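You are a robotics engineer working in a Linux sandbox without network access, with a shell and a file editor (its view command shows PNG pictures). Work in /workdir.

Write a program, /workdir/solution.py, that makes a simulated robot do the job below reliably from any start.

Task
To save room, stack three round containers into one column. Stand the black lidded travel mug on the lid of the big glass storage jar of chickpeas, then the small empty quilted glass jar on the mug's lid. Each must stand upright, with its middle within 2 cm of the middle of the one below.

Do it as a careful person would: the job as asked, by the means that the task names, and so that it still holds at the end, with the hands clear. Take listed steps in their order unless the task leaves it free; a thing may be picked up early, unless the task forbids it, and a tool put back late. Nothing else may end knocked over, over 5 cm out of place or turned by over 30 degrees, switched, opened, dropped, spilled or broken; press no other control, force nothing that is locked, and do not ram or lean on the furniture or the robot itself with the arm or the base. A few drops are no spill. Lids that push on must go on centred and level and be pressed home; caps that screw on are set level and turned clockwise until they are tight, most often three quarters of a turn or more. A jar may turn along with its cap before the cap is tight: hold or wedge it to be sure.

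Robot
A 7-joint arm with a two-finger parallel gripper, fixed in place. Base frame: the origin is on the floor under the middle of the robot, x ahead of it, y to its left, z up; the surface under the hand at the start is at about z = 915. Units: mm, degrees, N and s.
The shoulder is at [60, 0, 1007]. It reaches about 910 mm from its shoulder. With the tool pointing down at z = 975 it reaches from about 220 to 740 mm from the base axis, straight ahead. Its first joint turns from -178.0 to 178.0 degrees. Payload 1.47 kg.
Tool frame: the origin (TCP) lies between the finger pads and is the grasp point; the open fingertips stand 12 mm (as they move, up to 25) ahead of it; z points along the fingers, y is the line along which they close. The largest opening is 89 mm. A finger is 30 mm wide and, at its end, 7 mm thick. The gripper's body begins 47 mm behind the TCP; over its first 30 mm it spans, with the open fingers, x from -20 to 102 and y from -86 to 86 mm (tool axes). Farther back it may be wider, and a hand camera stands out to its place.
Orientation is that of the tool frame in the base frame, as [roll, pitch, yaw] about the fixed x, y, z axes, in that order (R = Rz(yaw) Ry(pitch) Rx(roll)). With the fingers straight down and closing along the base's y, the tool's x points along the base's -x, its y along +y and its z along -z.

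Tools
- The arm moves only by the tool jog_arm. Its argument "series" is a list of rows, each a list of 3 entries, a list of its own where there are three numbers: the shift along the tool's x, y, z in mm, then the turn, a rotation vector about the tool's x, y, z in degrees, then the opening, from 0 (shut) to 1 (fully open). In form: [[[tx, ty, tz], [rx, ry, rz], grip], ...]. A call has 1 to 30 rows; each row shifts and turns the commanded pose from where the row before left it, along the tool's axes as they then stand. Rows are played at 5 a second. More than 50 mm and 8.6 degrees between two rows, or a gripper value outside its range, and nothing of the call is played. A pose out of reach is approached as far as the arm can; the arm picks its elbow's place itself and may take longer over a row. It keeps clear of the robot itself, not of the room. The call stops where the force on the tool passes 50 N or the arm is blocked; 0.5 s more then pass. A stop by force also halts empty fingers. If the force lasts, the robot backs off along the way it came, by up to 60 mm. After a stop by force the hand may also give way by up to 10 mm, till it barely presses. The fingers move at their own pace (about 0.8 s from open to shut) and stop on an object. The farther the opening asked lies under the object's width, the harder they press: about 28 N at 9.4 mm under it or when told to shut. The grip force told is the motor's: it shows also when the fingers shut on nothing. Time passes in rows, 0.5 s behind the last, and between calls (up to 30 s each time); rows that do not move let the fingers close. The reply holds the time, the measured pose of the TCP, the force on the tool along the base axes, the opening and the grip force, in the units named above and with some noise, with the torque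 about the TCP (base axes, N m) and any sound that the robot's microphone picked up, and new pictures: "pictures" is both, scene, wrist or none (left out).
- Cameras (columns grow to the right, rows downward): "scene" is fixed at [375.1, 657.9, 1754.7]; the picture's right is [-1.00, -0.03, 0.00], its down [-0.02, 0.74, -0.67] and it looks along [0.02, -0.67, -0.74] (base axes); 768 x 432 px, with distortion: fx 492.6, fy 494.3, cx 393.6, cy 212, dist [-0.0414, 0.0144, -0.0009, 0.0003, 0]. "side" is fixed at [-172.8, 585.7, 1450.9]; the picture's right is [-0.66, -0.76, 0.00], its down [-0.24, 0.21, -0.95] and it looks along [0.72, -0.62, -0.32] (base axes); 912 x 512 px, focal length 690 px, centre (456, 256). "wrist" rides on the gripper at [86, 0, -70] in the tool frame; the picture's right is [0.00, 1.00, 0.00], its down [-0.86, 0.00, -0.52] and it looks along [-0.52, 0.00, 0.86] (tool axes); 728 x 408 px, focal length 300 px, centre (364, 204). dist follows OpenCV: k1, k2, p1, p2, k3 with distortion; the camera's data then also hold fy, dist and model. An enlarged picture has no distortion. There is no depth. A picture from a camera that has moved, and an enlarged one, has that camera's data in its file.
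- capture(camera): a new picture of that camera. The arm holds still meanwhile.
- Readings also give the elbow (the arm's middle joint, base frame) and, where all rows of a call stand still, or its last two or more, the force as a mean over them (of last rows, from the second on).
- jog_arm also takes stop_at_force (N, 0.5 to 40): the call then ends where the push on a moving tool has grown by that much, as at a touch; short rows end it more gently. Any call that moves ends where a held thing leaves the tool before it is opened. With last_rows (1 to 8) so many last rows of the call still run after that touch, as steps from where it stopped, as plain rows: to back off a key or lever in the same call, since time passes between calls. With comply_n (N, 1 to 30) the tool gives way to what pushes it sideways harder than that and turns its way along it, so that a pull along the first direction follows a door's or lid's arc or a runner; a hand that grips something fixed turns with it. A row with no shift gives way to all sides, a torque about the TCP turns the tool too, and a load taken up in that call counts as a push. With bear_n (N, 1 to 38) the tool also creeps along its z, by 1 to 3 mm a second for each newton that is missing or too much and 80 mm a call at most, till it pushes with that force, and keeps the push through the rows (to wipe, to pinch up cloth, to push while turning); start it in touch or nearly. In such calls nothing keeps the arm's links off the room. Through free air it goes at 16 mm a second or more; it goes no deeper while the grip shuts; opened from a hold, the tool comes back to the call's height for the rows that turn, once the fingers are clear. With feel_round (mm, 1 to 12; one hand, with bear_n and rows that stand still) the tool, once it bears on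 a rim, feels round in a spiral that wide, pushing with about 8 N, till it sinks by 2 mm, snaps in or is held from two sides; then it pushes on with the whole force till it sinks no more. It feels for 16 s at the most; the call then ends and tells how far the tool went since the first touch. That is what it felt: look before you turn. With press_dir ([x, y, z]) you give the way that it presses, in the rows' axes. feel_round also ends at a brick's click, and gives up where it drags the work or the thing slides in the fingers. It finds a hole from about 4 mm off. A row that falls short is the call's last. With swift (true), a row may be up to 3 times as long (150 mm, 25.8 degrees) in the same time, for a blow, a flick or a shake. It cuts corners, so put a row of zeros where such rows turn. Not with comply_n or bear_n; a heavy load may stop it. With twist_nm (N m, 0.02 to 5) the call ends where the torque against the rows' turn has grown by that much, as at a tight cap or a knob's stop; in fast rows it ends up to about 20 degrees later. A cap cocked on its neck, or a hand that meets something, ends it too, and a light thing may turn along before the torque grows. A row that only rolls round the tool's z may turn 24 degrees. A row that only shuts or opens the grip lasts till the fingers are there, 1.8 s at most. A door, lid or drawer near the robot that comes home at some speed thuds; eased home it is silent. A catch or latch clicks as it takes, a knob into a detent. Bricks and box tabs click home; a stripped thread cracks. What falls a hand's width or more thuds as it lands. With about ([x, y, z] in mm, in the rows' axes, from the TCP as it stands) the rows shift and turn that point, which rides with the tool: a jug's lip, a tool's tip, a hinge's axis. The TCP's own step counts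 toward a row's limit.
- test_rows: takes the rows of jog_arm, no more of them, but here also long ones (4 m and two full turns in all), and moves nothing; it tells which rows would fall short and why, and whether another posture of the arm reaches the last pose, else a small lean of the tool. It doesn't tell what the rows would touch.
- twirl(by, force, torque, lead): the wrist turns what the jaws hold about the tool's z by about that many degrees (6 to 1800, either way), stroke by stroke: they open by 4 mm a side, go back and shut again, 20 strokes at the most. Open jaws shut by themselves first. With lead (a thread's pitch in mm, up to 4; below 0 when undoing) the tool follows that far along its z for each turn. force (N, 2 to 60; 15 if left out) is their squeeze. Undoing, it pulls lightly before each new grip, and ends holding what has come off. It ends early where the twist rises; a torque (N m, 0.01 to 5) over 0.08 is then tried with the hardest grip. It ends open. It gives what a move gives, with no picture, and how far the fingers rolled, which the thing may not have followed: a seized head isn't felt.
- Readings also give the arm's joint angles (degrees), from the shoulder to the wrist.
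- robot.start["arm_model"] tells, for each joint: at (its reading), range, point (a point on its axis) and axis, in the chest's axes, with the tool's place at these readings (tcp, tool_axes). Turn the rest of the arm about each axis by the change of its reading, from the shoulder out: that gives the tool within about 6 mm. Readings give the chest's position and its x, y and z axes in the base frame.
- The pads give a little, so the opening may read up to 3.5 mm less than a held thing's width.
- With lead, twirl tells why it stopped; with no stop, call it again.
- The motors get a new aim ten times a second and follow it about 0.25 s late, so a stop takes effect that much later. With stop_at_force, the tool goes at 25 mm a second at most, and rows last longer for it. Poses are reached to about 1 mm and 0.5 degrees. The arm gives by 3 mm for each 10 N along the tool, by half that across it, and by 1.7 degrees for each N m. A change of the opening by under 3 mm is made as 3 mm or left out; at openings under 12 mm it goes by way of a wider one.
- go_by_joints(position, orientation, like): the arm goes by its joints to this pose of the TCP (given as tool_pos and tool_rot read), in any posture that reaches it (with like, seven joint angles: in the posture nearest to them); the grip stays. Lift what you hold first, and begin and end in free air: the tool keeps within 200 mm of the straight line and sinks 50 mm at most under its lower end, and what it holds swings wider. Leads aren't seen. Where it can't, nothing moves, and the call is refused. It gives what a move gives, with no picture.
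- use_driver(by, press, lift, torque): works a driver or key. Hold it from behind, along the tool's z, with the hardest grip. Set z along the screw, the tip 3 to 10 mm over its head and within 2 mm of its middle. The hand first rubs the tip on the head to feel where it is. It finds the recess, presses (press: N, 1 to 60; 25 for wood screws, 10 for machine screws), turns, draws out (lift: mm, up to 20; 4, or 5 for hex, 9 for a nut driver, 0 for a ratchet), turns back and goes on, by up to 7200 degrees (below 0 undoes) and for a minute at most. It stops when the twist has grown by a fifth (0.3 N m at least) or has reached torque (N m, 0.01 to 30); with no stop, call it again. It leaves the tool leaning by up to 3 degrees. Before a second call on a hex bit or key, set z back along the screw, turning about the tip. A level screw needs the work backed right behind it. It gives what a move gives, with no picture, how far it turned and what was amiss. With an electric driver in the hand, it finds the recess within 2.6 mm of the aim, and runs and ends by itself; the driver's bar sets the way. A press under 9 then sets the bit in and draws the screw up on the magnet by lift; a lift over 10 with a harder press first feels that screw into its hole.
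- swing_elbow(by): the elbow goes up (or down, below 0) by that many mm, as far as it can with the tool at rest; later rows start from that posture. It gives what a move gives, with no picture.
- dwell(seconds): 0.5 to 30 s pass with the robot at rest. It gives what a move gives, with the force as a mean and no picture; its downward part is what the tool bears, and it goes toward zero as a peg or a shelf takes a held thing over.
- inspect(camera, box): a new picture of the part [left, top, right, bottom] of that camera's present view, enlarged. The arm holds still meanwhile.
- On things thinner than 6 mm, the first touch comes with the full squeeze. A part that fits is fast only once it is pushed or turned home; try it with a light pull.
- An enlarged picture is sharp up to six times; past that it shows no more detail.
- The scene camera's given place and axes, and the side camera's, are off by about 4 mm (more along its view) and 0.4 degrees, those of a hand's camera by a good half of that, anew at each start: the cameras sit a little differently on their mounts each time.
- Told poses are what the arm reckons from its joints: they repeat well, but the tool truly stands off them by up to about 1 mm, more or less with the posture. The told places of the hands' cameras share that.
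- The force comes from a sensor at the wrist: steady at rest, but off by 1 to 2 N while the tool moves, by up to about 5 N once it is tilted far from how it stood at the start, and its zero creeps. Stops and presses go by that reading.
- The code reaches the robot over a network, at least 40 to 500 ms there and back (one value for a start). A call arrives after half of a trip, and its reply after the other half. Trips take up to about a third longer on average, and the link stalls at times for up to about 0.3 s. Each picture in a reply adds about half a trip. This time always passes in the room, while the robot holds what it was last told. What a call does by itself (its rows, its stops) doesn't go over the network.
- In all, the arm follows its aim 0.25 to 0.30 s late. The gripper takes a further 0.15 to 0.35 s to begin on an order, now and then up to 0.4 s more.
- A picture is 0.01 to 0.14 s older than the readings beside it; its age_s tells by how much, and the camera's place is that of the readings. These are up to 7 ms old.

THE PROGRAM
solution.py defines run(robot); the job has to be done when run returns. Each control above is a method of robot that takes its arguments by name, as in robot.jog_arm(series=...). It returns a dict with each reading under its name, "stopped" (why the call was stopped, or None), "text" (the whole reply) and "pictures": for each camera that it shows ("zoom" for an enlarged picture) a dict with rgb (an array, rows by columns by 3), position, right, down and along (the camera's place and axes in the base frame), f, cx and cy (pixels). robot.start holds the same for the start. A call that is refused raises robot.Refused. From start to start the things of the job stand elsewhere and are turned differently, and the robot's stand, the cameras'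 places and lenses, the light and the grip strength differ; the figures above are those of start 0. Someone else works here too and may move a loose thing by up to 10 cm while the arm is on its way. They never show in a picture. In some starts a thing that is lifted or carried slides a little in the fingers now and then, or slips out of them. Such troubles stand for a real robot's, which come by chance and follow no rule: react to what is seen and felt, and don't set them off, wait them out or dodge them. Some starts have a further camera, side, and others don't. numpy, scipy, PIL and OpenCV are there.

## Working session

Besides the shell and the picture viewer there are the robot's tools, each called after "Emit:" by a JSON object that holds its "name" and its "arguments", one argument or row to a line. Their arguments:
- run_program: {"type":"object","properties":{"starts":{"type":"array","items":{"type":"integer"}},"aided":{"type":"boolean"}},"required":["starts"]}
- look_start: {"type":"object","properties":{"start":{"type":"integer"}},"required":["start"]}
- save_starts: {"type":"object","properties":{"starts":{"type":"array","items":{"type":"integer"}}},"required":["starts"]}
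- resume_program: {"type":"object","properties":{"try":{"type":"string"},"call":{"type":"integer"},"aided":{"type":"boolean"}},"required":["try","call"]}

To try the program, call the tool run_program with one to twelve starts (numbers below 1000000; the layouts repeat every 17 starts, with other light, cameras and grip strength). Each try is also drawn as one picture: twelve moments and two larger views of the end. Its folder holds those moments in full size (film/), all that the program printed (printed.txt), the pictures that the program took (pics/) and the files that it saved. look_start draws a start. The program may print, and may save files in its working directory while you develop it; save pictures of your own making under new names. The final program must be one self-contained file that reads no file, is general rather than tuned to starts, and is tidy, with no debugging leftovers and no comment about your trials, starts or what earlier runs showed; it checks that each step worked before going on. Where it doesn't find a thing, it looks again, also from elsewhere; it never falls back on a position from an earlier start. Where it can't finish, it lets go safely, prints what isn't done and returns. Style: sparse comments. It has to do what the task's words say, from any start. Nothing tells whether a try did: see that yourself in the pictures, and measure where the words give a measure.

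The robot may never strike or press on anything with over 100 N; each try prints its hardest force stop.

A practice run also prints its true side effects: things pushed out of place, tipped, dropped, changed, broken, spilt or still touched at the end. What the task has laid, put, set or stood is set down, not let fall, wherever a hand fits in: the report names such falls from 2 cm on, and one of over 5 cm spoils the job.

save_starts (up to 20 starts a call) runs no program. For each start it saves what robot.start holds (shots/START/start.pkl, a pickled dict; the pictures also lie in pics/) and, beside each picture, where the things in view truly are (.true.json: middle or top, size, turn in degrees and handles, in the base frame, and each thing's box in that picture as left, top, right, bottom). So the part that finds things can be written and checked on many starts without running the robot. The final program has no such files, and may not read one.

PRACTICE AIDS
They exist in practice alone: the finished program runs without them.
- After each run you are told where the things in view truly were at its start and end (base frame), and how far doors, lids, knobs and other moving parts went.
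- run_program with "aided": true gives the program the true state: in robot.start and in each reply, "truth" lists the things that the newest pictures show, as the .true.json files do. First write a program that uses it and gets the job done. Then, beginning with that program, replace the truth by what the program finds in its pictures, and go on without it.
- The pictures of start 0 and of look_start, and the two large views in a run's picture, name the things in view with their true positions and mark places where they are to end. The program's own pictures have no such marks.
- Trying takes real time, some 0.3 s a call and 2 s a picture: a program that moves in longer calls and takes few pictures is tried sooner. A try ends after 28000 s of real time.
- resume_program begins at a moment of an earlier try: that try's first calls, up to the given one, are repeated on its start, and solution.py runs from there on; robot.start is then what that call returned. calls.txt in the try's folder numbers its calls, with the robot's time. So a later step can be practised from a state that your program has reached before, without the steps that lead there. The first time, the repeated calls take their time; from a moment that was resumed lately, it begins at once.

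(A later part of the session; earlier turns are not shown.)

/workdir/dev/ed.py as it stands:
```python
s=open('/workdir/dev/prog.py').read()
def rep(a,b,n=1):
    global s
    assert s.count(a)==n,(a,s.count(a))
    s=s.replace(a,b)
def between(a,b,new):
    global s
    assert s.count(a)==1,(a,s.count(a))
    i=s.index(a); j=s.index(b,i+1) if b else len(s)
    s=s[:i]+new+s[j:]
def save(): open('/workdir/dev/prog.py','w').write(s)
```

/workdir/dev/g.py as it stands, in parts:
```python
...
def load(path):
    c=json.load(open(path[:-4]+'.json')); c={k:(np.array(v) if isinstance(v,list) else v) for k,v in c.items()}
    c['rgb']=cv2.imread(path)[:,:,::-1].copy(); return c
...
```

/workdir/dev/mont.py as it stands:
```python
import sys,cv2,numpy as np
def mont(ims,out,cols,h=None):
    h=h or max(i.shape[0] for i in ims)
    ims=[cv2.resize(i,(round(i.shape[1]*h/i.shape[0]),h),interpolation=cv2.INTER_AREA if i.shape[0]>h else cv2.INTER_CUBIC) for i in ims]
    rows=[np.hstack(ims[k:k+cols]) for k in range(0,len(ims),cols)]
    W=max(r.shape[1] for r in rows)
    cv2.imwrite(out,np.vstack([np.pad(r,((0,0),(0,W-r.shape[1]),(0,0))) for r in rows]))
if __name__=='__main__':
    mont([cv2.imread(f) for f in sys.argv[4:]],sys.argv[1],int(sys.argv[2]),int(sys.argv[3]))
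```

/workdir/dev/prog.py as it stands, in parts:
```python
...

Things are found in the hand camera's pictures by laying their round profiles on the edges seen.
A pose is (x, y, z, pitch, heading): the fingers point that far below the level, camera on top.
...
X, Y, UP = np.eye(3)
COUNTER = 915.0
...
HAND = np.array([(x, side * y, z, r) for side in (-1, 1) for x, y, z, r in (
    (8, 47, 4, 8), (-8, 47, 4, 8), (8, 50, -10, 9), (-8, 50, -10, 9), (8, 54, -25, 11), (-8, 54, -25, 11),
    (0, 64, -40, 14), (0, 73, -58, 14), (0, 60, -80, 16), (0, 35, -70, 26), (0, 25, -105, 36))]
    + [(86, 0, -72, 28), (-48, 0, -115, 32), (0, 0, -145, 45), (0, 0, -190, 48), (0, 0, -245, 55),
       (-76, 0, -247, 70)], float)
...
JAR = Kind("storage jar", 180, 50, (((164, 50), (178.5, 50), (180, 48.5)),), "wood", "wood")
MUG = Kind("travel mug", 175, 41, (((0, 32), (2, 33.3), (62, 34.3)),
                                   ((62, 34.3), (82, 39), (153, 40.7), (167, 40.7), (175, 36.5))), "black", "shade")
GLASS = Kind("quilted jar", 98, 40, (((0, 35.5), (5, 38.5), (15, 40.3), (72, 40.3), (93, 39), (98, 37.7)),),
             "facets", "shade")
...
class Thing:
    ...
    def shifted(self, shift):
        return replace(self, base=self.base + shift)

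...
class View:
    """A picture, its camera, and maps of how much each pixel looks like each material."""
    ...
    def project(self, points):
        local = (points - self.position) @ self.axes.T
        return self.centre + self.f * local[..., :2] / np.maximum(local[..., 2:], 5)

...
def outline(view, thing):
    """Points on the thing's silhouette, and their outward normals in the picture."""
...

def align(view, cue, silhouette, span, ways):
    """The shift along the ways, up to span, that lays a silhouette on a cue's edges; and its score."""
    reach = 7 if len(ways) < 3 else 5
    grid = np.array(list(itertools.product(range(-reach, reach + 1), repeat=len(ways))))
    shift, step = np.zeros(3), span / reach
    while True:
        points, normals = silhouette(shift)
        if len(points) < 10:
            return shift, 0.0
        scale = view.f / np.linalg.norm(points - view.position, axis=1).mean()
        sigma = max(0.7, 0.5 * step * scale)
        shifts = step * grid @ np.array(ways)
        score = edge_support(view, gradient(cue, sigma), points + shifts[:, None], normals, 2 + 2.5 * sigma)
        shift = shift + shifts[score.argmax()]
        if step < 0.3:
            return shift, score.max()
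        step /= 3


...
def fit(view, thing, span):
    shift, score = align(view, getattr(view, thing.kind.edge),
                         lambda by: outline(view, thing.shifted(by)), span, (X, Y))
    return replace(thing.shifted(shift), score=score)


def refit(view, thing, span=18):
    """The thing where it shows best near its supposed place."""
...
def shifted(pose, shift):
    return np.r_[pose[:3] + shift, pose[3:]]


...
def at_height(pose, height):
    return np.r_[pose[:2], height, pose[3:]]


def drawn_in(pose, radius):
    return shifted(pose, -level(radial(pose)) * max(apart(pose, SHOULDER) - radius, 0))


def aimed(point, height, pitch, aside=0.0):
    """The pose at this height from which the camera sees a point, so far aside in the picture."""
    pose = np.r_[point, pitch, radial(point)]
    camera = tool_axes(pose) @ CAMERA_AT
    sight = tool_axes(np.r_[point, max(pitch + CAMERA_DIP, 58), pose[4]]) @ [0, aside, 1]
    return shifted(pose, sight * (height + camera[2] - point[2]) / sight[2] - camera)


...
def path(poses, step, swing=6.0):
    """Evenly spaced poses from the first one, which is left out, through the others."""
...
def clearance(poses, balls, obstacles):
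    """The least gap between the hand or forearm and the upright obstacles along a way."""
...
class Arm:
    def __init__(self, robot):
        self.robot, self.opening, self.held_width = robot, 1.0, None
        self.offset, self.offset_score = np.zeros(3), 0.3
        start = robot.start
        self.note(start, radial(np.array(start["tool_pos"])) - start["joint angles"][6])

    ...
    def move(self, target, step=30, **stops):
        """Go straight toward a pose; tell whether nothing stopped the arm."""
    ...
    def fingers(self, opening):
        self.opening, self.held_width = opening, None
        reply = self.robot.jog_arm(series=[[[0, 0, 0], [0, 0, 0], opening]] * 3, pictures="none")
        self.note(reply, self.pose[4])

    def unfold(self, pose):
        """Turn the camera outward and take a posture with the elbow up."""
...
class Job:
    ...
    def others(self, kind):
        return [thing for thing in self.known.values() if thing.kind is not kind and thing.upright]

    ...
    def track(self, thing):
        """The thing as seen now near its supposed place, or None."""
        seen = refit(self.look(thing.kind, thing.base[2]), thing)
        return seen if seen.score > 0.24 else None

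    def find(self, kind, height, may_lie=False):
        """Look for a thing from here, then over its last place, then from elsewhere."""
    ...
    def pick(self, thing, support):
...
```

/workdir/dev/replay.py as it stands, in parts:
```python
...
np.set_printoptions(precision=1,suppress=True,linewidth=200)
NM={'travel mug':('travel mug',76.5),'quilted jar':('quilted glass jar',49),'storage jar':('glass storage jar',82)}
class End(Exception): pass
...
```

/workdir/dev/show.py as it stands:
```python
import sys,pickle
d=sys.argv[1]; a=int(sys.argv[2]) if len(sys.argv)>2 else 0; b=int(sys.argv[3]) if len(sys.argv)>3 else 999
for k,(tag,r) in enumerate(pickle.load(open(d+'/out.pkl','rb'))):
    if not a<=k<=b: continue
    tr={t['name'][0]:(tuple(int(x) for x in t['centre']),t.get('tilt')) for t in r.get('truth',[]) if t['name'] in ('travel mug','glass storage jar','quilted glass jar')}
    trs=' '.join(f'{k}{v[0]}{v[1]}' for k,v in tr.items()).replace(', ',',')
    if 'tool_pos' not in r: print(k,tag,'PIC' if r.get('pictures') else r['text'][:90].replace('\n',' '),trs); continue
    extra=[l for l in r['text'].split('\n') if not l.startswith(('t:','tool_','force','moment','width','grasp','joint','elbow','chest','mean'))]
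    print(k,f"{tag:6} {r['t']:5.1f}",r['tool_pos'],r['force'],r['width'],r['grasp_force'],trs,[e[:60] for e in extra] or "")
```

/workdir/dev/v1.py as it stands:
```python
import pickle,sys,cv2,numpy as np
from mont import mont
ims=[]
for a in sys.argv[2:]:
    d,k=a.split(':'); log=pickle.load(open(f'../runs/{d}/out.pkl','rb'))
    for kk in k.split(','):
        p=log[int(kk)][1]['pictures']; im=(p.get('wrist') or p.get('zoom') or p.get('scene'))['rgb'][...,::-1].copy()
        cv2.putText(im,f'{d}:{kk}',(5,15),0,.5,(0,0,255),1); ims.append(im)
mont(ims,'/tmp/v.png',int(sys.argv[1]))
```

```bash
cd /workdir/runs; grep -l "slipped" */printed.txt; for d in 009_start47 010_start47 011_start47; do echo == $d; cut -c1-230 $d/printed.txt | head -20; done; cd ../dev; for d in 012_start66 007_start25; do python show.py ../runs/$d | grep -v "PIC\|reaches" | grep -B2 -A1 "left\|leaves\|slip\|thud" | cut -c1-250; done
```

```text
007_start25/printed.txt
008_start47/printed.txt
012_start66/printed.txt
== 009_start47
26.0 [422.1, 247.7, 1052.6] [0.2, 0.2, -3.0] 79.2 27.7 None [('t', [424.0, 247.0, 1002.0], 1), ('l', [424.0, 248.0, 1086.0], 1), ('b', [670.0, 250.0, 947.0], 0)]
27.1 [422.0, 247.9, 1062.3] [0.2, 0.3, -2.9] 79.2 27.8 None [('t', [424.0, 247.0, 1012.0], 0), ('l', [424.0, 247.0, 1095.0], 0), ('b', [670.0, 250.0, 947.0], 0)]
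29.2 [420.8, 247.8, 1074.5] [-0.4, -0.8, 2.4] 80.0 27.4 None [('t', [419.0, 248.0, 992.0], 0), ('l', [419.0, 248.0, 1075.0], 0), ('b', [670.0, 250.0, 947.0], 0)]
30.3 [422.0, 247.6, 1080.0] [0.1, 0.1, -3.0] 80.0 27.4 None [('t', [420.0, 248.0, 997.0], 0), ('l', [421.0, 248.0, 1081.0], 0), ('b', [670.0, 250.0, 947.0], 0)]
31.6 [421.3, 248.1, 1092.9] [0.2, 0.0, -3.1] 80.0 27.4 None [('t', [420.0, 248.0, 1010.0], 0), ('l', [420.0, 248.0, 1094.0], 0), ('b', [670.0, 250.0, 947.0], 0)]
32.6 [421.4, 248.1, 1102.8] [0.0, 0.0, -3.1] 80.0 27.2 None [('t', [421.0, 249.0, 1020.0], 0), ('l', [420.0, 248.0, 1104.0], 0), ('b', [670.0, 250.0, 947.0], 0)]
33.8 [422.0, 247.6, 1111.7] [0.0, 0.1, -3.0] 80.0 27.3 None [('t', [420.0, 248.0, 1029.0], 0), ('l', [420.0, 248.0, 1113.0], 0), ('b', [670.0, 250.0, 947.0], 0)]
34.8 [421.4, 247.5, 1122.5] [0.1, 0.1, -3.0] 80.0 27.0 None [('t', [420.0, 248.0, 1039.0], 0), ('l', [420.0, 248.0, 1123.0], 0), ('b', [670.0, 250.0, 947.0], 0)]
35.9 [422.0, 248.6, 1132.5] [0.0, 0.0, -3.0] 80.0 27.7 None [('t', [420.0, 249.0, 1049.0], 1), ('l', [421.0, 249.0, 1133.0], 1), ('b', [670.0, 250.0, 947.0], 0)]
37.0 [421.5, 247.3, 1142.3] [0.1, 0.1, -2.9] 80.0 27.8 None [('t', [420.0, 247.0, 1060.0], 0), ('l', [420.0, 248.0, 1143.0], 0), ('b', [670.0, 250.0, 947.0], 0)]
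38.1 [421.3, 247.5, 1152.6] [0.2, 0.1, -2.9] 80.0 27.1 None [('t', [420.0, 248.0, 1070.0], 0), ('l', [420.0, 248.0, 1154.0], 0), ('b', [670.0, 250.0, 947.0], 0)]
39.2 [422.1, 248.2, 1162.2] [0.3, 0.2, -2.9] 80.0 27.0 None [('t', [421.0, 249.0, 1079.0], 0), ('l', [421.0, 249.0, 1163.0], 0), ('b', [670.0, 250.0, 947.0], 0)]
40.2 [421.6, 247.8, 1171.7] [0.0, 0.0, -2.8] 80.0 27.0 None [('t', [420.0, 248.0, 1089.0], 0), ('l', [420.0, 248.0, 1173.0], 0), ('b', [670.0, 250.0, 947.0], 0)]
== 010_start47
26.0 [422.1, 247.8, 1052.6] [0.2, 0.0, -3.1] 79.2 27.7 None  [('t', [424, 247, 1002], 1), ('l', [424, 248, 1086], 1)]
31.5 [421.7, 247.9, 1172.4] [0.0, 0.1, -3.0] 79.2 27.4 None  [('t', [424, 247, 1121], 0), ('l', [424, 247, 1205], 0)]
32.4 [421.8, 247.8, 1171.9] [0.1, 0.1, -3.0] 79.2 27.6 None  [('t', [424, 247, 1121], 1), ('l', [424, 248, 1205], 1)]
33.8 [421.7, 248.0, 1192.0] [0.1, 0.0, -2.8] 79.2 27.6 None  [('t', [423, 247, 1141], 1), ('l', [424, 248, 1225], 1)]
== 011_start47
26.8 [421.9, 248.2, 1172.2] [0.3, 0.1, -3.0] 79.2 27.7 None  [('t', [424, 248, 1121], 0), ('l', [424, 248, 1205], 0)]
27.7 [421.9, 248.4, 1172.2] [0.1, 0.1, -2.9] 79.2 27.6 None  [('t', [424, 248, 1121], 0), ('l', [424, 248, 1205], 0)]
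28.6 [422.1, 248.3, 1172.7] [0.2, 0.1, -2.8] 79.2 27.3 None  [('t', [424, 248, 1122], 0), ('l', [424, 248, 1206], 0)]
29.4 [422.0, 248.3, 1172.7] [0.1, 0.1, -3.0] 79.2 27.1 None  [('t', [424, 248, 1122], 0), ('l', [424, 248, 1205], 0)]
30.9 [422.1, 248.5, 1192.2] [0.1, 0.3, -3.1] 79.2 27.4 None  [('t', [424, 248, 1141], 0), ('l', [424, 248, 1225], 0)]
37 pick    63.6 [411.3, -116.9, 990.2] [0.3, -0.7, 0.1] 88.9 0.0 t(433,40,1171)0 g(435,37,997)0 q(413,-117,964)0 
38 pick/fingers  65.7 [411.4, -117.0, 990.5] [0.0, -0.8, 0.1] 78.1 21.8 t(433,40,1171)0 g(435,37,997)0 q(413,-116,964)0 
39 pick    69.0 [411.5, -117.1, 1060.7] [-0.1, -0.1, 0.0] 68.0 0.0 t(433,40,1171)0 g(435,37,997)0 q(413,-117,965)1 ['stopped in row 15: the held thing left the tool; the command']
40 free_hand/fingers  70.6 [411.5, -116.9, 1060.6] [-0.2, 0.1, -0.2] 88.9 0.0 t(433,40,1171)0 g(435,37,997)0 q(414,-116,964)0 
--
52 pick    84.2 [412.0, -116.6, 989.4] [0.0, -0.4, 0.6] 88.9 0.1 t(433,40,1171)0 g(435,37,997)0 q(414,-116,964)0 
53 pick/fingers  86.5 [412.1, -116.9, 989.9] [0.0, -0.6, 0.4] 78.3 22.0 t(433,40,1171)0 g(435,37,997)0 q(414,-116,964)0 
54 pick    90.9 [412.5, -117.3, 1087.5] [0.2, -0.5, -0.1] 68.0 0.1 t(433,40,1171)0 g(435,37,997)0 q(499,-62,960)82 ['stopped in row 20: the held thing left the tool; the command']
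55 free_hand/fingers  92.5 [412.5, -117.4, 1087.4] [0.0, -0.4, -0.1] 88.9 0.1 t(433,40,1171)0 g(435,37,997)0 q(574,-139,955)89 
40 pick    63.0 [589.1, -217.5, 989.9] [0.4, -0.9, 0.1] 88.9 0.1 t(480,-8,1171)0 g(481,-10,997)0 q(590,-217,964)0 
42 pick/fingers  65.5 [588.9, -218.2, 990.0] [0.1, -0.8, 2.7] 79.6 28.1 t(480,-8,1171)0 g(481,-10,997)0 q(590,-218,964)0 
43 pick    70.3 [589.2, -218.0, 1092.8] [0.2, -0.7, 0.5] 46.3 2.6 t(480,-8,1171)0 g(481,-10,997)0 q(657,-304,955)89 ['stopped in row 21: the held thing left the tool; the command']
44 free_hand/fingers  72.5 [589.1, -218.1, 1093.0] [0.2, -1.0, 0.1] 88.4 0.0 t(480,-8,1171)0 g(481,-10,997)0 q(657,-304,955)89 
```

```bash
cd /workdir/dev; cat > t8.py <<'E'
import pickle,glob,sys,collections,importlib
from multiprocessing import Pool
import numpy as np, prog as P
from replay import NM
np.set_printoptions(precision=2,suppress=True,linewidth=200)
KD={k.name:k for k in (P.JAR,P.MUG,P.GLASS)}
def view(e):
    v=P.View(e['pic'],e['pos']-np.array(e['pic']['position'])); v.free=e['free'].astype(np.float32); return v
def one(e):
    v=view(e); k=KD[e['kind']]; t=P.Thing(k,e['arg'][0],e['arg'][1])
    r=P.refit(v,t); d=r.base+r.axis*NM[e['kind']][1]-e['truth']['centre']
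    R=np.array(e['pic']['right']); A=np.cross([0,0,1],R)
    f=max(P.refit(v,t.shifted(s)).score for s in (45*R,-45*R,50*A))
    return (e['tag'],e['kind']),[d@A,d@R,r.score,f]
if __name__=='__main__':
    E=[e for f in sorted(glob.glob(f'../runs/{sys.argv[1]}*/vis.pkl')) for e in pickle.load(open(f,'rb')) if e['fn']=='refit' and e['truth']['tilt']<5 and e['arg'][1][2]>.9 and np.linalg.norm((e['arg'][0]-e['truth']['centre'])[:2])<15 and abs(e['arg'][0][2]+NM[e['kind']][1]-e['truth']['centre'][2])<5]
    S=collections.defaultdict(list)
    for k,v in Pool(8).map(one,E): S[k].append(v)
    for k,v in sorted(S.items()): v=np.array(v); print(k,len(v),'err',v[:,:2].mean(0),v[:,:2].std(0),np.abs(v[:,:2]).max(0),'score',np.percentile(v[:,2],[0,50]),'false',np.percentile(v[:,3],[50,100]))
E
nproc; export OMP_NUM_THREADS=1; time python t8.py 012; cp prog.py /tmp/prog0.py
for m in 0.8 1.2; do sed "s/sigma = max(0.7, 0.5 \* step \* scale)/sigma = max(0.7, max(0.5 * step, $m) * scale)/" /tmp/prog0.py > prog.py; echo $m; python t8.py 012; done; cp /tmp/prog0.py prog.py
```

```text
2
('pick/track', 'quilted jar') 28 err [-1.01  0.17] [0.54 0.71] [2.11 2.01] score [0.43 0.59] false [-0.    0.04]
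('pick/track', 'travel mug') 30 err [1.53 0.22] [0.81 0.5 ] [2.66 1.09] score [0.25 0.54] false [0.11 0.18]
('place/sight/track', 'storage jar') 15 err [ 0.79 -1.07] [1.33 2.18] [3.56 5.66] score [0.4  0.71] false [0.06 0.13]
('place/sight/track', 'travel mug') 13 err [-0.46  1.28] [0.84 1.65] [2.78 4.07] score [0.53 0.66] false [0.12 0.19]
('place/track', 'quilted jar') 12 err [-0.68  0.39] [0.52 0.43] [1.67 1.06] score [0.34 0.54] false [0.01 0.04]
('place/track', 'travel mug') 13 err [1.08 0.32] [0.83 0.75] [2.45 1.58] score [0.23 0.39] false [0.09 0.12]
0.8
('pick/track', 'quilted jar') 28 err [-1.11  0.22] [0.7  0.74] [2.29 2.01] score [0.43 0.63] false [0.01 0.04]
('pick/track', 'travel mug') 30 err [1.49 0.2 ] [0.84 0.56] [2.62 1.26] score [0.3  0.58] false [0.11 0.2 ]
('place/sight/track', 'storage jar') 15 err [ 0.79 -1.07] [1.33 2.18] [3.56 5.66] score [0.4  0.71] false [0.06 0.13]
('place/sight/track', 'travel mug') 13 err [-0.46  1.28] [0.84 1.65] [2.78 4.07] score [0.53 0.66] false [0.12 0.19]
('place/track', 'quilted jar') 12 err [-0.99  0.52] [0.53 0.46] [1.67 1.37] score [0.34 0.57] false [0.02 0.03]
('place/track', 'travel mug') 13 err [1.02 0.14] [1.03 0.73] [2.84 1.23] score [0.27 0.42] false [0.1  0.12]
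1.2
('pick/track', 'quilted jar') 28 err [-1.1   0.26] [0.65 0.74] [2.2  2.09] score [0.42 0.62] false [0.01 0.06]
('pick/track', 'travel mug') 30 err [1.38 0.24] [0.77 0.53] [2.62 1.26] score [0.35 0.59] false [0.13 0.22]
('place/sight/track', 'storage jar') 15 err [ 0.75 -1.14] [1.38 2.15] [3.56 5.63] score [0.41 0.71] false [0.06 0.14]
('place/sight/track', 'travel mug') 13 err [-0.46  1.32] [0.83 1.61] [2.79 4.36] score [0.55 0.67] false [0.13 0.22]
('place/track', 'quilted jar') 12 err [-1.18  0.52] [0.45 0.51] [1.67 1.37] score [0.32 0.55] false [0.03 0.04]
('place/track', 'travel mug') 13 err [1.23 0.23] [1.   0.69] [3.09 1.32] score [0.33 0.45] false [0.11 0.13]
real	0m6.828s
user	0m11.899s
sys	0m0.683s
```

```bash
cd /workdir/dev; python - <<'E'
from ed import *
rep("def align(view, cue, silhouette, span, ways):\n    \"\"\"The shift along the ways, up to span, that lays a silhouette on a cue's edges; and its score.\"\"\"",
    "def align(view, cue, silhouette, span, ways, play=0.0):\n    \"\"\"The shift along the ways, up to span, that lays a silhouette on a cue's edges; and its score.\"\"\"")
rep("sigma = max(0.7, 0.5 * step * scale)","sigma = max(0.7, max(0.5 * step, play) * scale)")
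rep("lambda by: outline(view, thing.shifted(by)), span, (X, Y))","lambda by: outline(view, thing.shifted(by)), span, (X, Y), play=1.2)")
rep("seen.score > 0.24","seen.score > 0.27")
save()
E
python - <<'E'
import pickle,sys
sys.path.insert(0,'/workdir/dev')
for e in pickle.load(open('/workdir/runs/012_start66/vis.pkl','rb')):
    if e['truth']['tilt']>20: print(e['k'],e['fn'],e['pos'].round(),e['truth']['centre'],e['res'] and round(e['res'][2],2))
E
```

```text
58 search [ 373. -134. 1496.] [597.0, -171.0, 954.0] None
60 search [ 286.  -75. 1498.] [597.0, -171.0, 954.0] 0.33
62 search [ 355.    2. 1499.] [597.0, -171.0, 954.0] None
64 search [ 374. -188. 1497.] [597.0, -171.0, 954.0] None
66 search [ 377.  186. 1496.] [597.0, -171.0, 954.0] 0.41
68 search [ 517. -101. 1498.] [597.0, -171.0, 954.0] 0.33
70 search [ 518.  101. 1498.] [597.0, -171.0, 954.0] None
72 search [ 310. -326. 1498.] [597.0, -171.0, 954.0] 0.34
74 search [ 311.  326. 1494.] [597.0, -171.0, 954.0] None
83 refit [ 485. -248. 1100.] [597.0, -171.0, 954.0] 0.35
92 search [ 352.   29. 1499.] [597.0, -171.0, 954.0] None
94 search [ 469. -127. 1498.] [597.0, -171.0, 954.0] 0.33
96 search [3.540e+02 1.000e+00 1.498e+03] [597.0, -171.0, 954.0] None
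98 search [ 375. -187. 1499.] [597.0, -171.0, 954.0] None
100 search [ 373.  187. 1498.] [597.0, -171.0, 954.0] 0.43
102 search [ 517.  -99. 1498.] [597.0, -171.0, 954.0] 0.34
104 search [ 518.  100. 1500.] [597.0, -171.0, 954.0] None
106 search [ 310. -326. 1496.] [597.0, -171.0, 954.0] 0.35
108 search [ 313.  326. 1499.] [597.0, -171.0, 954.0] None
117 refit [ 488. -255. 1099.] [597.0, -171.0, 954.0] 0.35
119 refit [ 499. -244. 1061.] [597.0, -171.0, 954.0] 0.32
128 search [ 352.   32. 1499.] [597.0, -171.0, 954.0] None
130 search [ 473. -128. 1499.] [597.0, -171.0, 954.0] None
132 search [3.530e+02 1.000e+00 1.498e+03] [597.0, -171.0, 954.0] None
134 search [ 376. -186. 1500.] [597.0, -171.0, 954.0] None
136 search [ 374.  187. 1497.] [597.0, -171.0, 954.0] 0.43
138 search [ 517.  -99. 1499.] [597.0, -171.0, 954.0] 0.34
140 search [ 518.   99. 1500.] [597.0, -171.0, 954.0] None
142 search [ 309. -326. 1499.] [597.0, -171.0, 954.0] 0.34
144 search [ 312.  325. 1498.] [597.0, -171.0, 954.0] None
153 refit [ 484. -251. 1099.] [597.0, -171.0, 954.0] 0.35
155 refit [ 499. -244. 1060.] [597.0, -171.0, 954.0] 0.31
164 search [ 353.   33. 1499.] [597.0, -171.0, 954.0] None
166 search [ 473. -130. 1499.] [597.0, -171.0, 954.0] 0.34
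168 search [ 354.    0. 1499.] [597.0, -171.0, 954.0] None
170 search [ 375. -186. 1498.] [597.0, -171.0, 954.0] None
172 search [ 375.  187. 1498.] [597.0, -171.0, 954.0] 0.43
174 search [ 520.  -99. 1499.] [597.0, -171.0, 954.0] 0.35
176 search [ 518.  101. 1500.] [597.0, -171.0, 954.0] None
178 search [ 312. -327. 1496.] [597.0, -171.0, 954.0] 0.35
180 search [ 310.  325. 1500.] [597.0, -171.0, 954.0] None
189 refit [ 485. -250. 1099.] [597.0, -171.0, 954.0] 0.34
191 refit [ 499. -244. 1061.] [597.0, -171.0, 954.0] 0.34
200 search [ 352.   31. 1499.] [597.0, -171.0, 954.0] None
202 search [ 474. -128. 1500.] [597.0, -171.0, 954.0] None
204 search [ 353.   -0. 1498.] [597.0, -171.0, 954.0] None
206 search [ 375. -186. 1499.] [597.0, -171.0, 954.0] None
208 search [ 373.  187. 1498.] [597.0, -171.0, 954.0] 0.44
210 search [ 517. -100. 1498.] [597.0, -171.0, 954.0] 0.35
212 search [ 517.   99. 1499.] [597.0, -171.0, 954.0] None
214 search [ 313. -327. 1501.] [597.0, -171.0, 954.0] 0.37
216 search [ 312.  327. 1497.] [597.0, -171.0, 954.0] None
225 refit [ 709.  -88. 1099.] [597.0, -171.0, 954.0] 0.45
227 refit [ 698.  -96. 1061.] [597.0, -171.0, 954.0] 0.45
```

```bash
cd /workdir/dev; python v1.py 2 012_start66:60,66,117,119,225,227
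```

```text
(no output)
```

View /tmp/v.png

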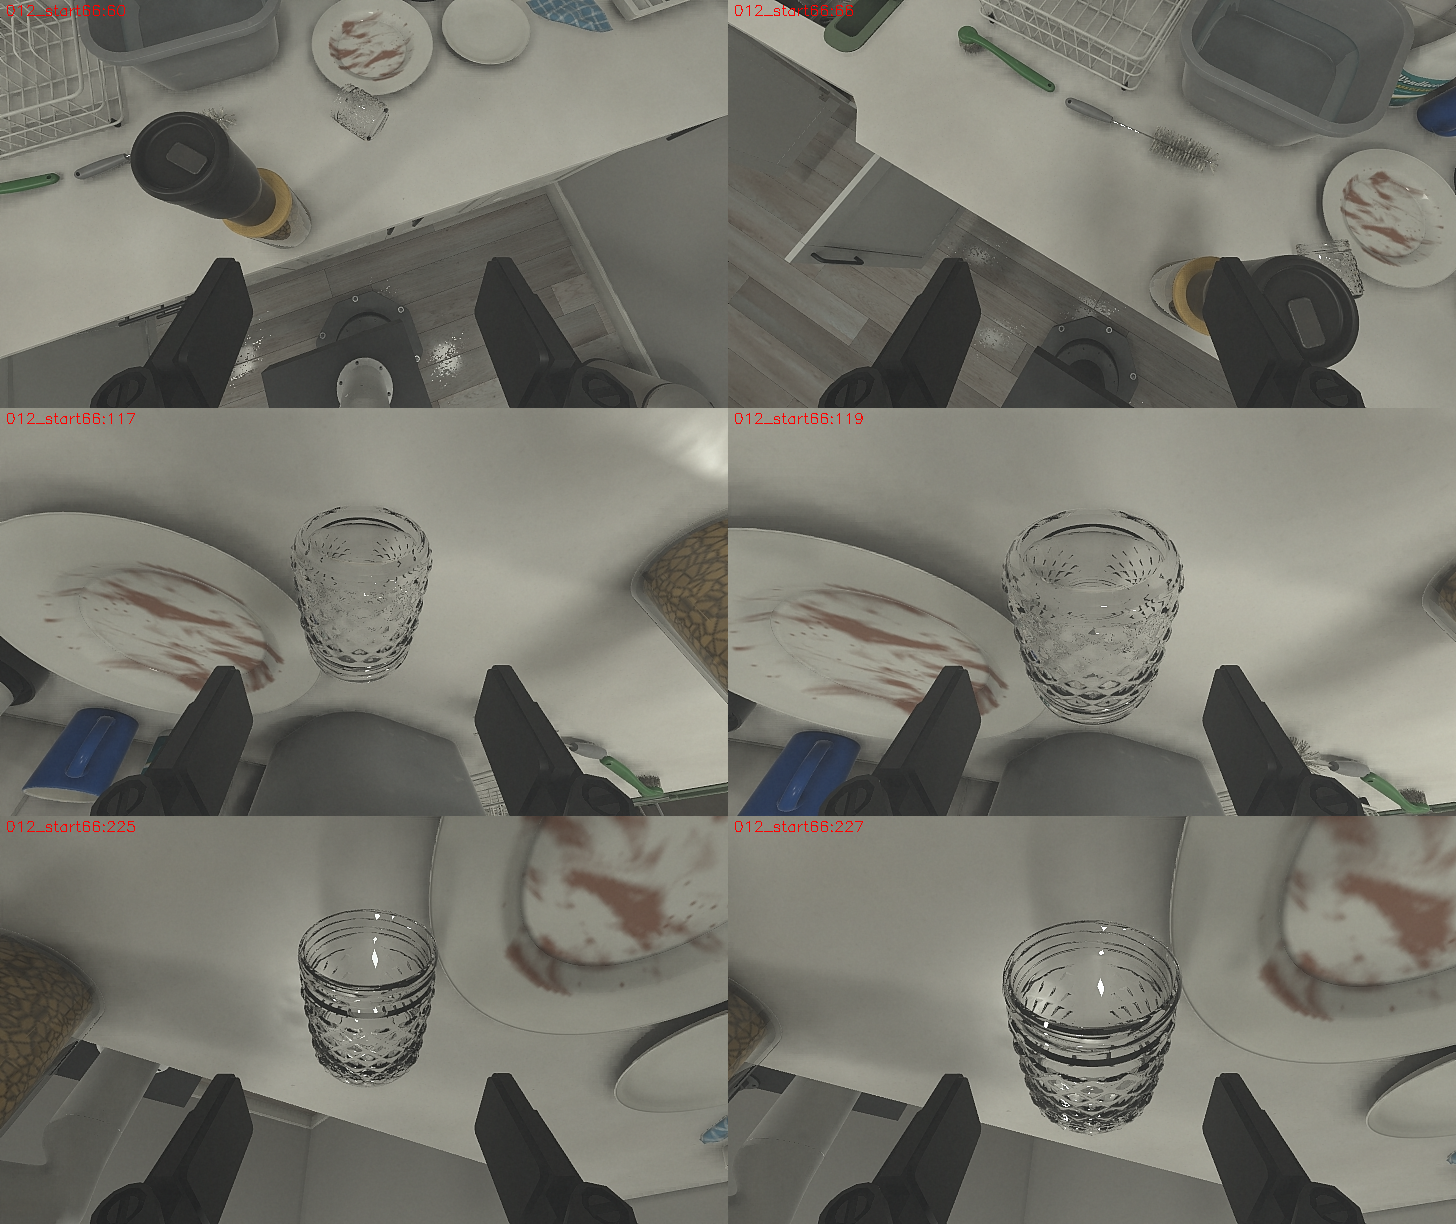

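```bash
cd /workdir/dev; cat > lying.py <<'E'
import sys,pickle
sys.path.insert(0,'/workdir/dev')
import numpy as np
from prog import *
def run(robot):
    job=Job(robot); a=job.arm; data=[]
    a.unfold(np.array([350.0,0,1330,46,0]))
    jar=job.find(JAR,COUNTER); job.find(MUG,COUNTER); g=job.find(GLASS,COUNTER)
    rng=np.random.default_rng(int(robot.start['tool_pos'][0]*10))
    def truth():
        r=robot.dwell(seconds=2.0); r=robot.capture(camera='scene')
        return [t for t in r['truth'] if t['name']=='quilted glass jar']
    for k in range(4):
        try:
            job.withdraw=lambda: None
            job.pick(g,Thing(MUG,jar.top,UP))
            p=shifted(job.plan.grasp,UP*rng.uniform(60,100)); p[3]+=rng.choice([-1,1])*(12+6*k)
            a.move(p)
        except Retry as e: print(e)
        a.fingers(1.0); job.way_out=[]
        t=truth(); print(t)
        a.move(at_height(a.pose,1330))
        if not t or t[0]['tilt']>45: break
        g=job.known[GLASS]=Thing(GLASS,np.r_[t[0]['centre'][:2],COUNTER],UP)
    else: return
    if not t: return
    def shot(tag,box=None):
        r=robot.inspect(camera='wrist',box=box) if box else robot.capture(camera='wrist')
        p=r['pictures']['zoom' if box else 'wrist']
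        data.append(dict(tag=tag,pic=p,offset=a.axes@a.offset,pose=a.pose,axes=a.axes,width=a.width,truth=r['truth'],known={k.name:v.base for k,v in job.known.items()}))
        return View(p,a.axes@a.offset)
    c=np.array(t[0]['centre'])
    a.move(drawn_in(aimed(g.middle,1330,45),540)); shot('far')
    for box in [0,0,400,224],[328,0,728,224],[164,92,564,316]: shot('quad',box)
    a.move(drawn_in(aimed(c,1330,45),540)); v=shot('over')
    u=np.clip(v.project(c),[91,51],[637,357])
    shot('zoom',[int(u[0]-91),int(u[1]-51),int(u[0]+91),int(u[1]+51)])
    a.move(drawn_in(aimed(c,1330,59),640)); v=shot('over59')
    u=np.clip(v.project(c),[91,51],[637,357])
    shot('zoom59',[int(u[0]-91),int(u[1]-51),int(u[0]+91),int(u[1]+51)])
    low=aimed(c,1100,59)
    if clearance([a.pose,low],HAND,job.others(GLASS))>10:
        a.move(low); shot('low')
    pickle.dump(data,open('lying.pkl','wb'))
E
cat > ../solution.py <<'E'
import sys
sys.path.insert(0,'/workdir/dev')
from lying import run
E
```

```text
(no output)
```

Emit:
{"name": "run_program", "arguments": {
  "starts": [0,1,2,3,4,5,6,7,8,9,10,11],
  "aided": true
}}

```text
start 0: the program ran to its end; ended at 55 s after 36 calls; force stops 0; side effects: quilted jar tipped; quilted jar was dropped, not set down; picture: runs/013_start0/film.png
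truly, at the start (base frame, mm): travel mug middle [501.0, 308.0, 991.0], turned -121.0 degrees; glass storage jar middle [486.0, 68.0, 997.0], turned 149.0 degrees; quilted glass jar middle [497.0, -121.0, 964.0], turned 165.0 degrees; lid middle [486.0, 68.0, 1082.0], turned 149.0 degrees; lid middle [501.0, 308.0, 1075.0], turned -121.0 degrees
truly, at the end (base frame, mm): travel mug middle [501.0, 308.0, 991.0], turned -121.0 degrees; glass storage jar middle [486.0, 68.0, 997.0], turned 149.0 degrees; quilted glass jar middle [381.0, -86.0, 955.0], turned -140.0 degrees; lid middle [486.0, 68.0, 1082.0], turned 149.0 degrees; lid middle [501.0, 308.0, 1075.0], turned -121.0 degrees; dinner plate middle [715.0, -255.0, 927.0], turned -90.0 degrees
truly, parts that move: kettle switch turns from 0 (shut) to 14 (open) degrees: 0 at the start, 0 to 0 on the way, 0 at the end
[{'name': 'quilted glass jar', 'centre': [381.0, -86.0, 955.0], 'size': [81.0, 79.0, 98.0], 'yaw': -140.0, 'tilt': 89, 'foot_top_z': [912.0, 997.0]}]

start 1: the program ran to its end; ended at 45 s after 36 calls; force stops 0; side effects: quilted jar tipped; picture: runs/013_start1/film.png
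truly, at the start (base frame, mm): travel mug middle [458.0, 302.0, 991.0], turned -15.0 degrees; glass storage jar middle [593.0, -13.0, 997.0], turned 20.0 degrees; quilted glass jar middle [518.0, -335.0, 964.0], turned 13.0 degrees; lid middle [593.0, -13.0, 1082.0], turned 20.0 degrees
truly, at the end (base frame, mm): travel mug middle [458.0, 302.0, 991.0], turned -15.0 degrees; glass storage jar middle [593.0, -13.0, 997.0], turned 20.0 degrees; quilted glass jar middle [624.0, -316.0, 964.0], turned 19.0 degrees; lid middle [593.0, -13.0, 1082.0], turned 20.0 degrees; dinner plate middle [815.0, -305.0, 927.0], turned -90.0 degrees; side plate middle [775.0, -565.0, 925.0], turned -90.0 degrees
truly, parts that move: kettle switch turns from 0 (shut) to 14 (open) degrees: 0 at the start, 0 to 0 on the way, 0 at the end
[{'name': 'quilted glass jar', 'centre': [624.0, -316.0, 964.0], 'size': [81.0, 79.0, 98.0], 'yaw': 19.0, 'tilt': 75, 'foot_top_z': [910.0, 1018.0]}]

start 2: the program ran to its end; ended at 66 s after 44 calls; force stops 0; side effects: quilted jar tipped; picture: runs/013_start2/film.png
truly, at the start (base frame, mm): travel mug middle [516.0, 251.0, 991.0], turned 30.0 degrees; glass storage jar middle [510.0, -57.0, 997.0], turned -81.0 degrees; quilted glass jar middle [611.0, -388.0, 964.0], turned -70.0 degrees; lid middle [516.0, 251.0, 1075.0], turned 30.0 degrees; lid middle [510.0, -57.0, 1082.0], turned -81.0 degrees
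truly, at the end (base frame, mm): travel mug middle [516.0, 251.0, 991.0], turned 30.0 degrees; glass storage jar middle [510.0, -57.0, 997.0], turned -81.0 degrees; quilted glass jar middle [548.0, -299.0, 955.0], turned -145.0 degrees; lid middle [510.0, -57.0, 1082.0], turned -81.0 degrees; dinner plate middle [815.0, -255.0, 927.0], turned -90.0 degrees; side plate middle [775.0, -515.0, 925.0], turned -90.0 degrees; kettle switch middle [878.0, -444.0, 953.0], turned to 0.0 degrees (shut 0.0, open 14.0)
truly, parts that move: kettle switch turns from 0 (shut) to 14 (open) degrees: 0 at the start, 0 to 0 on the way, 0 at the end; kettle lid turns from 0 (shut) to 82 (open) degrees: -0 at the start, -0 to -0 on the way, -0 at the end
[{'name': 'quilted glass jar', 'centre': [548.0, -299.0, 955.0], 'size': [81.0, 79.0, 98.0], 'yaw': -145.0, 'tilt': 89, 'foot_top_z': [903.0, 1006.0]}]

start 3: the program ran to its end; ended at 59 s after 35 calls; force stops 0; side effects: quilted jar tipped; picture: runs/013_start3/film.png
truly, at the start (base frame, mm): travel mug middle [559.0, 124.0, 991.0], turned -19.0 degrees; glass storage jar middle [528.0, -43.0, 997.0], turned -8.0 degrees; quilted glass jar middle [472.0, -397.0, 964.0], turned -117.0 degrees; lid middle [528.0, -43.0, 1082.0], turned -8.0 degrees; lid middle [559.0, 124.0, 1075.0], turned -19.0 degrees
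truly, at the end (base frame, mm): travel mug middle [559.0, 124.0, 991.0], turned -19.0 degrees; glass storage jar middle [528.0, -43.0, 997.0], turned -8.0 degrees; quilted glass jar middle [567.0, -411.0, 955.0], turned -98.0 degrees; side plate middle [775.0, -515.0, 925.0], turned -90.0 degrees; lid middle [528.0, -43.0, 1082.0], turned -8.0 degrees; dinner plate middle [815.0, -255.0, 927.0], turned -90.0 degrees; kettle switch middle [878.0, -444.0, 953.0], turned to 0.0 degrees (shut 0.0, open 14.0)
truly, parts that move: kettle switch turns from 0 (shut) to 14 (open) degrees: 0 at the start, 0 to 0 on the way, 0 at the end
it slipped out of the fingers
[{'name': 'quilted glass jar', 'centre': [567.0, -411.0, 955.0], 'size': [81.0, 79.0, 98.0], 'yaw': -98.0, 'tilt': 89, 'foot_top_z': [902.0, 1007.0]}]

start 4: the program did not end by itself; ended at 15713 s after 14050 calls; force stops 0; side effects: quilted jar broken; picture: runs/013_start4/film.png
truly, at the start (base frame, mm): travel mug middle [429.0, 263.0, 991.0], turned -79.0 degrees; glass storage jar middle [583.0, 47.0, 997.0], turned 124.0 degrees; quilted glass jar middle [498.0, -154.0, 964.0], turned 127.0 degrees; lid middle [429.0, 263.0, 1075.0], turned -79.0 degrees; lid middle [583.0, 47.0, 1082.0], turned 124.0 degrees
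truly, at the end (base frame, mm): travel mug middle [429.0, 263.0, 991.0], turned -79.0 degrees; glass storage jar middle [583.0, 47.0, 997.0], turned 124.0 degrees; quilted glass jar middle [8010.0, 1322.0, -60008.0], turned -56.0 degrees; washing up bowl middle [865.0, 135.0, 990.0], turned -90.0 degrees; spray bottle middle [975.0, -115.0, 1050.0], turned -70.0 degrees; lid middle [583.0, 47.0, 1082.0], turned 124.0 degrees; bottle brush middle [620.0, 300.0, 947.0], turned -87.0 degrees; mug middle [965.0, -235.0, 962.0], turned 180.0 degrees; dinner plate middle [715.0, -205.0, 927.0], turned -90.0 degrees; dish rack middle [850.0, 550.0, 978.0], turned -90.0 degrees
truly, parts that move: kettle switch turns from 0 (shut) to 14 (open) degrees: 0 at the start, 0 to 0 on the way, 0 at the end
[{'name': 'quilted glass jar', 'centre': [8010.0, 1322.0, -60008.0], 'size': [81.0, 79.0, 98.0], 'yaw': -56.0, 'tilt': 99, 'foot_top_z': [-60059.0, -59957.0]}]

start 5: the program ran to its end; ended at 81 s after 52 calls; force stops 0; side effects: quilted jar was dropped, not set down; picture: runs/013_start5/film.png
truly, at the start (base frame, mm): travel mug middle [365.0, 62.0, 991.0], turned 146.0 degrees; glass storage jar middle [514.0, -97.0, 997.0], turned 84.0 degrees; quilted glass jar middle [390.0, -331.0, 964.0], turned 50.0 degrees; lid middle [514.0, -97.0, 1082.0], turned 84.0 degrees; lid middle [365.0, 62.0, 1075.0], turned 146.0 degrees
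truly, at the end (base frame, mm): travel mug middle [365.0, 62.0, 991.0], turned 146.0 degrees; glass storage jar middle [514.0, -97.0, 997.0], turned 84.0 degrees; quilted glass jar middle [137.0, -151.0, 95.0], turned 44.0 degrees
truly, parts that move: kettle switch turns from 0 (shut) to 14 (open) degrees: 0 at the start, 0 to 0 on the way, 0 at the end
it is no longer where it was seen
[{'name': 'quilted glass jar', 'centre': [374.0, -379.0, 964.0], 'size': [81.0, 79.0, 98.0], 'yaw': 43.0, 'tilt': 0, 'foot_top_z': [915.0, 1013.0]}]
[{'name': 'quilted glass jar', 'centre': [137.0, -151.0, 95.0], 'size': [81.0, 79.0, 98.0], 'yaw': 44.0, 'tilt': 0, 'foot_top_z': [46.0, 144.0]}]
it is no longer where it was seen
[{'name': 'quilted glass jar', 'centre': [137.0, -151.0, 95.0], 'size': [81.0, 79.0, 98.0], 'yaw': 44.0, 'tilt': 0, 'foot_top_z': [46.0, 144.0]}]
it is no longer where it was seen
[{'name': 'quilted glass jar', 'centre': [137.0, -151.0, 95.0], 'size': [81.0, 79.0, 98.0], 'yaw': 44.0, 'tilt': 0, 'foot_top_z': [46.0, 144.0]}]

start 6: the program did not end by itself; ended at 15431 s after 16766 calls; force stops 0; side effects: quilted jar broken; quilted jar was dropped, not set down; picture: runs/013_start6/film.png
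truly, at the start (base frame, mm): travel mug middle [399.0, 237.0, 991.0], turned 5.0 degrees; glass storage jar middle [462.0, 13.0, 997.0], turned -161.0 degrees; quilted glass jar middle [415.0, -412.0, 964.0], turned -103.0 degrees; lid middle [399.0, 237.0, 1075.0], turned 5.0 degrees; lid middle [462.0, 13.0, 1082.0], turned -161.0 degrees
truly, at the end (base frame, mm): travel mug middle [399.0, 237.0, 991.0], turned 5.0 degrees; glass storage jar middle [462.0, 13.0, 997.0], turned -161.0 degrees; quilted glass jar middle [8130.0, 1281.0, -60021.0], turned -69.0 degrees; washing up bowl middle [915.0, 35.0, 990.0], turned -90.0 degrees; bottle brush middle [670.0, 200.0, 947.0], turned -87.0 degrees; dish rack middle [900.0, 450.0, 978.0], turned -90.0 degrees; lid middle [462.0, 13.0, 1082.0], turned -161.0 degrees
[{'name': 'quilted glass jar', 'centre': [8130.0, 1281.0, -60021.0], 'size': [81.0, 79.0, 98.0], 'yaw': -69.0, 'tilt': 116, 'foot_top_z': [-60094.0, -59949.0]}]

start 7: the program ran to its end; ended at 46 s after 35 calls; force stops 0; side effects: quilted jar tipped; picture: runs/013_start7/film.png
truly, at the start (base frame, mm): travel mug middle [502.0, 175.0, 991.0], turned -6.0 degrees; glass storage jar middle [528.0, -10.0, 997.0], turned -3.0 degrees; quilted glass jar middle [546.0, -212.0, 964.0], turned 140.0 degrees; lid middle [528.0, -10.0, 1082.0], turned -3.0 degrees; lid middle [502.0, 175.0, 1075.0], turned -6.0 degrees
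truly, at the end (base frame, mm): travel mug middle [502.0, 175.0, 991.0], turned -6.0 degrees; glass storage jar middle [528.0, -10.0, 997.0], turned -3.0 degrees; quilted glass jar middle [423.0, -154.0, 955.0], turned 68.0 degrees; lid middle [528.0, -10.0, 1082.0], turned -3.0 degrees; lid middle [502.0, 175.0, 1075.0], turned -6.0 degrees; dinner plate middle [765.0, -205.0, 927.0], turned -90.0 degrees
truly, parts that move: kettle switch turns from 0 (shut) to 14 (open) degrees: 0 at the start, 0 to 0 on the way, 0 at the end; kettle lid turns from 0 (shut) to 82 (open) degrees: -0 at the start, -0 to -0 on the way, -0 at the end
[{'name': 'quilted glass jar', 'centre': [423.0, -154.0, 955.0], 'size': [81.0, 79.0, 98.0], 'yaw': 68.0, 'tilt': 89, 'foot_top_z': [905.0, 1004.0]}]

start 8: the program ran to its end; ended at 59 s after 46 calls; force stops 0; side effects: quilted jar tipped; quilted jar was dropped, not set down; picture: runs/013_start8/film.png
truly, at the start (base frame, mm): travel mug middle [474.0, 105.0, 991.0], turned 2.0 degrees; glass storage jar middle [481.0, -10.0, 997.0], turned -6.0 degrees; quilted glass jar middle [590.0, -217.0, 964.0], turned 167.0 degrees; lid middle [481.0, -10.0, 1082.0], turned -6.0 degrees; lid middle [474.0, 105.0, 1075.0], turned 2.0 degrees
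truly, at the end (base frame, mm): travel mug middle [474.0, 105.0, 991.0], turned 2.0 degrees; glass storage jar middle [481.0, -10.0, 997.0], turned -6.0 degrees; quilted glass jar middle [706.0, -331.0, 963.0], turned 91.0 degrees; dinner plate middle [815.0, -205.0, 927.0], turned -90.0 degrees; side plate middle [775.0, -465.0, 925.0], turned -90.0 degrees; kettle switch middle [878.0, -394.0, 953.0], turned to 0.0 degrees (shut 0.0, open 14.0); kettle lid middle [988.0, -398.0, 1130.0], turned to -0.0 degrees (shut 0.0, open 82.0); kettle middle [973.0, -422.0, 1029.0], turned -120.0 degrees; lid middle [481.0, -10.0, 1082.0], turned -6.0 degrees; kettle base middle [989.0, -395.0, 926.0], turned -120.0 degrees; blue dish cloth middle [766.0, -686.0, 919.0], its own corners [[784.0, -689.0, 917.0], [685.0, -755.0, 919.0], [830.0, -743.0, 916.0], [823.0, -598.0, 918.0]], 73% lying open; mug middle [1065.0, -235.0, 962.0], turned 180.0 degrees
truly, parts that move: kettle switch turns from 0 (shut) to 14 (open) degrees: 0 at the start, 0 to 0 on the way, 0 at the end; kettle lid turns from 0 (shut) to 82 (open) degrees: -0 at the start, -0 to -0 on the way, -0 at the end
it is no longer where it was seen
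[{'name': 'quilted glass jar', 'centre': [587.0, -268.0, 964.0], 'size': [81.0, 79.0, 98.0], 'yaw': 164.0, 'tilt': 0, 'foot_top_z': [915.0, 1013.0]}]
[{'name': 'quilted glass jar', 'centre': [706.0, -331.0, 963.0], 'size': [81.0, 79.0, 98.0], 'yaw': 91.0, 'tilt': 77, 'foot_top_z': [903.0, 1022.0]}]

start 9: the program crashed; ended at 69 s after 41 calls; force stops 0; side effects: quilted jar broken; quilted jar was dropped, not set down; picture: runs/013_start9/film.png
truly, at the start (base frame, mm): travel mug middle [469.0, 242.0, 991.0], turned 126.0 degrees; glass storage jar middle [509.0, 73.0, 997.0], turned -155.0 degrees; quilted glass jar middle [451.0, -171.0, 964.0], turned -76.0 degrees; lid middle [509.0, 73.0, 1082.0], turned -155.0 degrees; lid middle [469.0, 242.0, 1075.0], turned 126.0 degrees
truly, at the end (base frame, mm): travel mug middle [469.0, 242.0, 991.0], turned 126.0 degrees; glass storage jar middle [509.0, 73.0, 997.0], turned -155.0 degrees; quilted glass jar middle [8128.0, 1299.0, -59960.0], turned -75.0 degrees; lid middle [509.0, 73.0, 1082.0], turned -155.0 degrees
truly, parts that move: kettle switch turns from 0 (shut) to 14 (open) degrees: 0 at the start, 0 to 0 on the way, 0 at the end
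[{'name': 'quilted glass jar', 'centre': [468.0, -181.0, 964.0], 'size': [81.0, 79.0, 98.0], 'yaw': -74.0, 'tilt': 0, 'foot_top_z': [915.0, 1013.0]}]
[{'name': 'quilted glass jar', 'centre': [8128.0, 1299.0, -59960.0], 'size': [81.0, 79.0, 98.0], 'yaw': -75.0, 'tilt': 34, 'foot_top_z': [-60028.0, -59891.0]}]
Traceback (most recent call last):
  File "/workdir/dev/lying.py", line 16, in run
    job.pick(g,Thing(MUG,jar.top,UP))
    ~~~~~~~~^^^^^^^^^^^^^^^^^^^^^^^^^
  File "/workdir/dev/prog.py", line 602, in pick
    plan = self.plan = self.choose_plan(thing, support)
                       ~~~~~~~~~~~~~~~~^^^^^^^^^^^^^^^^
  File "/workdir/dev/prog.py", line 589, in choose_plan
    if self.arm.reaches([*way_in, plan.lifted]):
       ~~~~~~~~~~~~~~~~^^^^^^^^^^^^^^^^^^^^^^^^
  File "/workdir/dev/prog.py", line 482, in reaches
    return "would fall short" not in self.robot.test_rows(series=rows)["text"]
                                     ~~~~~~~~~~~~~~~~~~~~^^^^^^^^^^^^^
Refused: row 15 goes too far

start 10: the program ran to its end; ended at 75 s after 51 calls; force stops 0; side effects: quilted jar tipped; picture: runs/013_start10/film.png
truly, at the start (base frame, mm): travel mug middle [472.0, 342.0, 991.0], turned 127.0 degrees; glass storage jar middle [542.0, 113.0, 997.0], turned 179.0 degrees; quilted glass jar middle [554.0, -4.0, 964.0], turned -80.0 degrees; lid middle [542.0, 113.0, 1082.0], turned 179.0 degrees; lid middle [472.0, 342.0, 1075.0], turned 127.0 degrees
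truly, at the end (base frame, mm): travel mug middle [472.0, 342.0, 991.0], turned 127.0 degrees; glass storage jar middle [542.0, 113.0, 997.0], turned 179.0 degrees; quilted glass jar middle [461.0, -98.0, 955.0], turned -42.0 degrees; lid middle [542.0, 113.0, 1082.0], turned 179.0 degrees; dinner plate middle [765.0, -205.0, 927.0], turned -90.0 degrees; lid middle [472.0, 342.0, 1075.0], turned 127.0 degrees
[{'name': 'quilted glass jar', 'centre': [553.0, 3.0, 964.0], 'size': [81.0, 79.0, 98.0], 'yaw': -74.0, 'tilt': 0, 'foot_top_z': [915.0, 1013.0]}]
[{'name': 'quilted glass jar', 'centre': [461.0, -98.0, 955.0], 'size': [81.0, 79.0, 98.0], 'yaw': -42.0, 'tilt': 89, 'foot_top_z': [899.0, 1010.0]}]

start 11: the simulator could not run this start; take another
```

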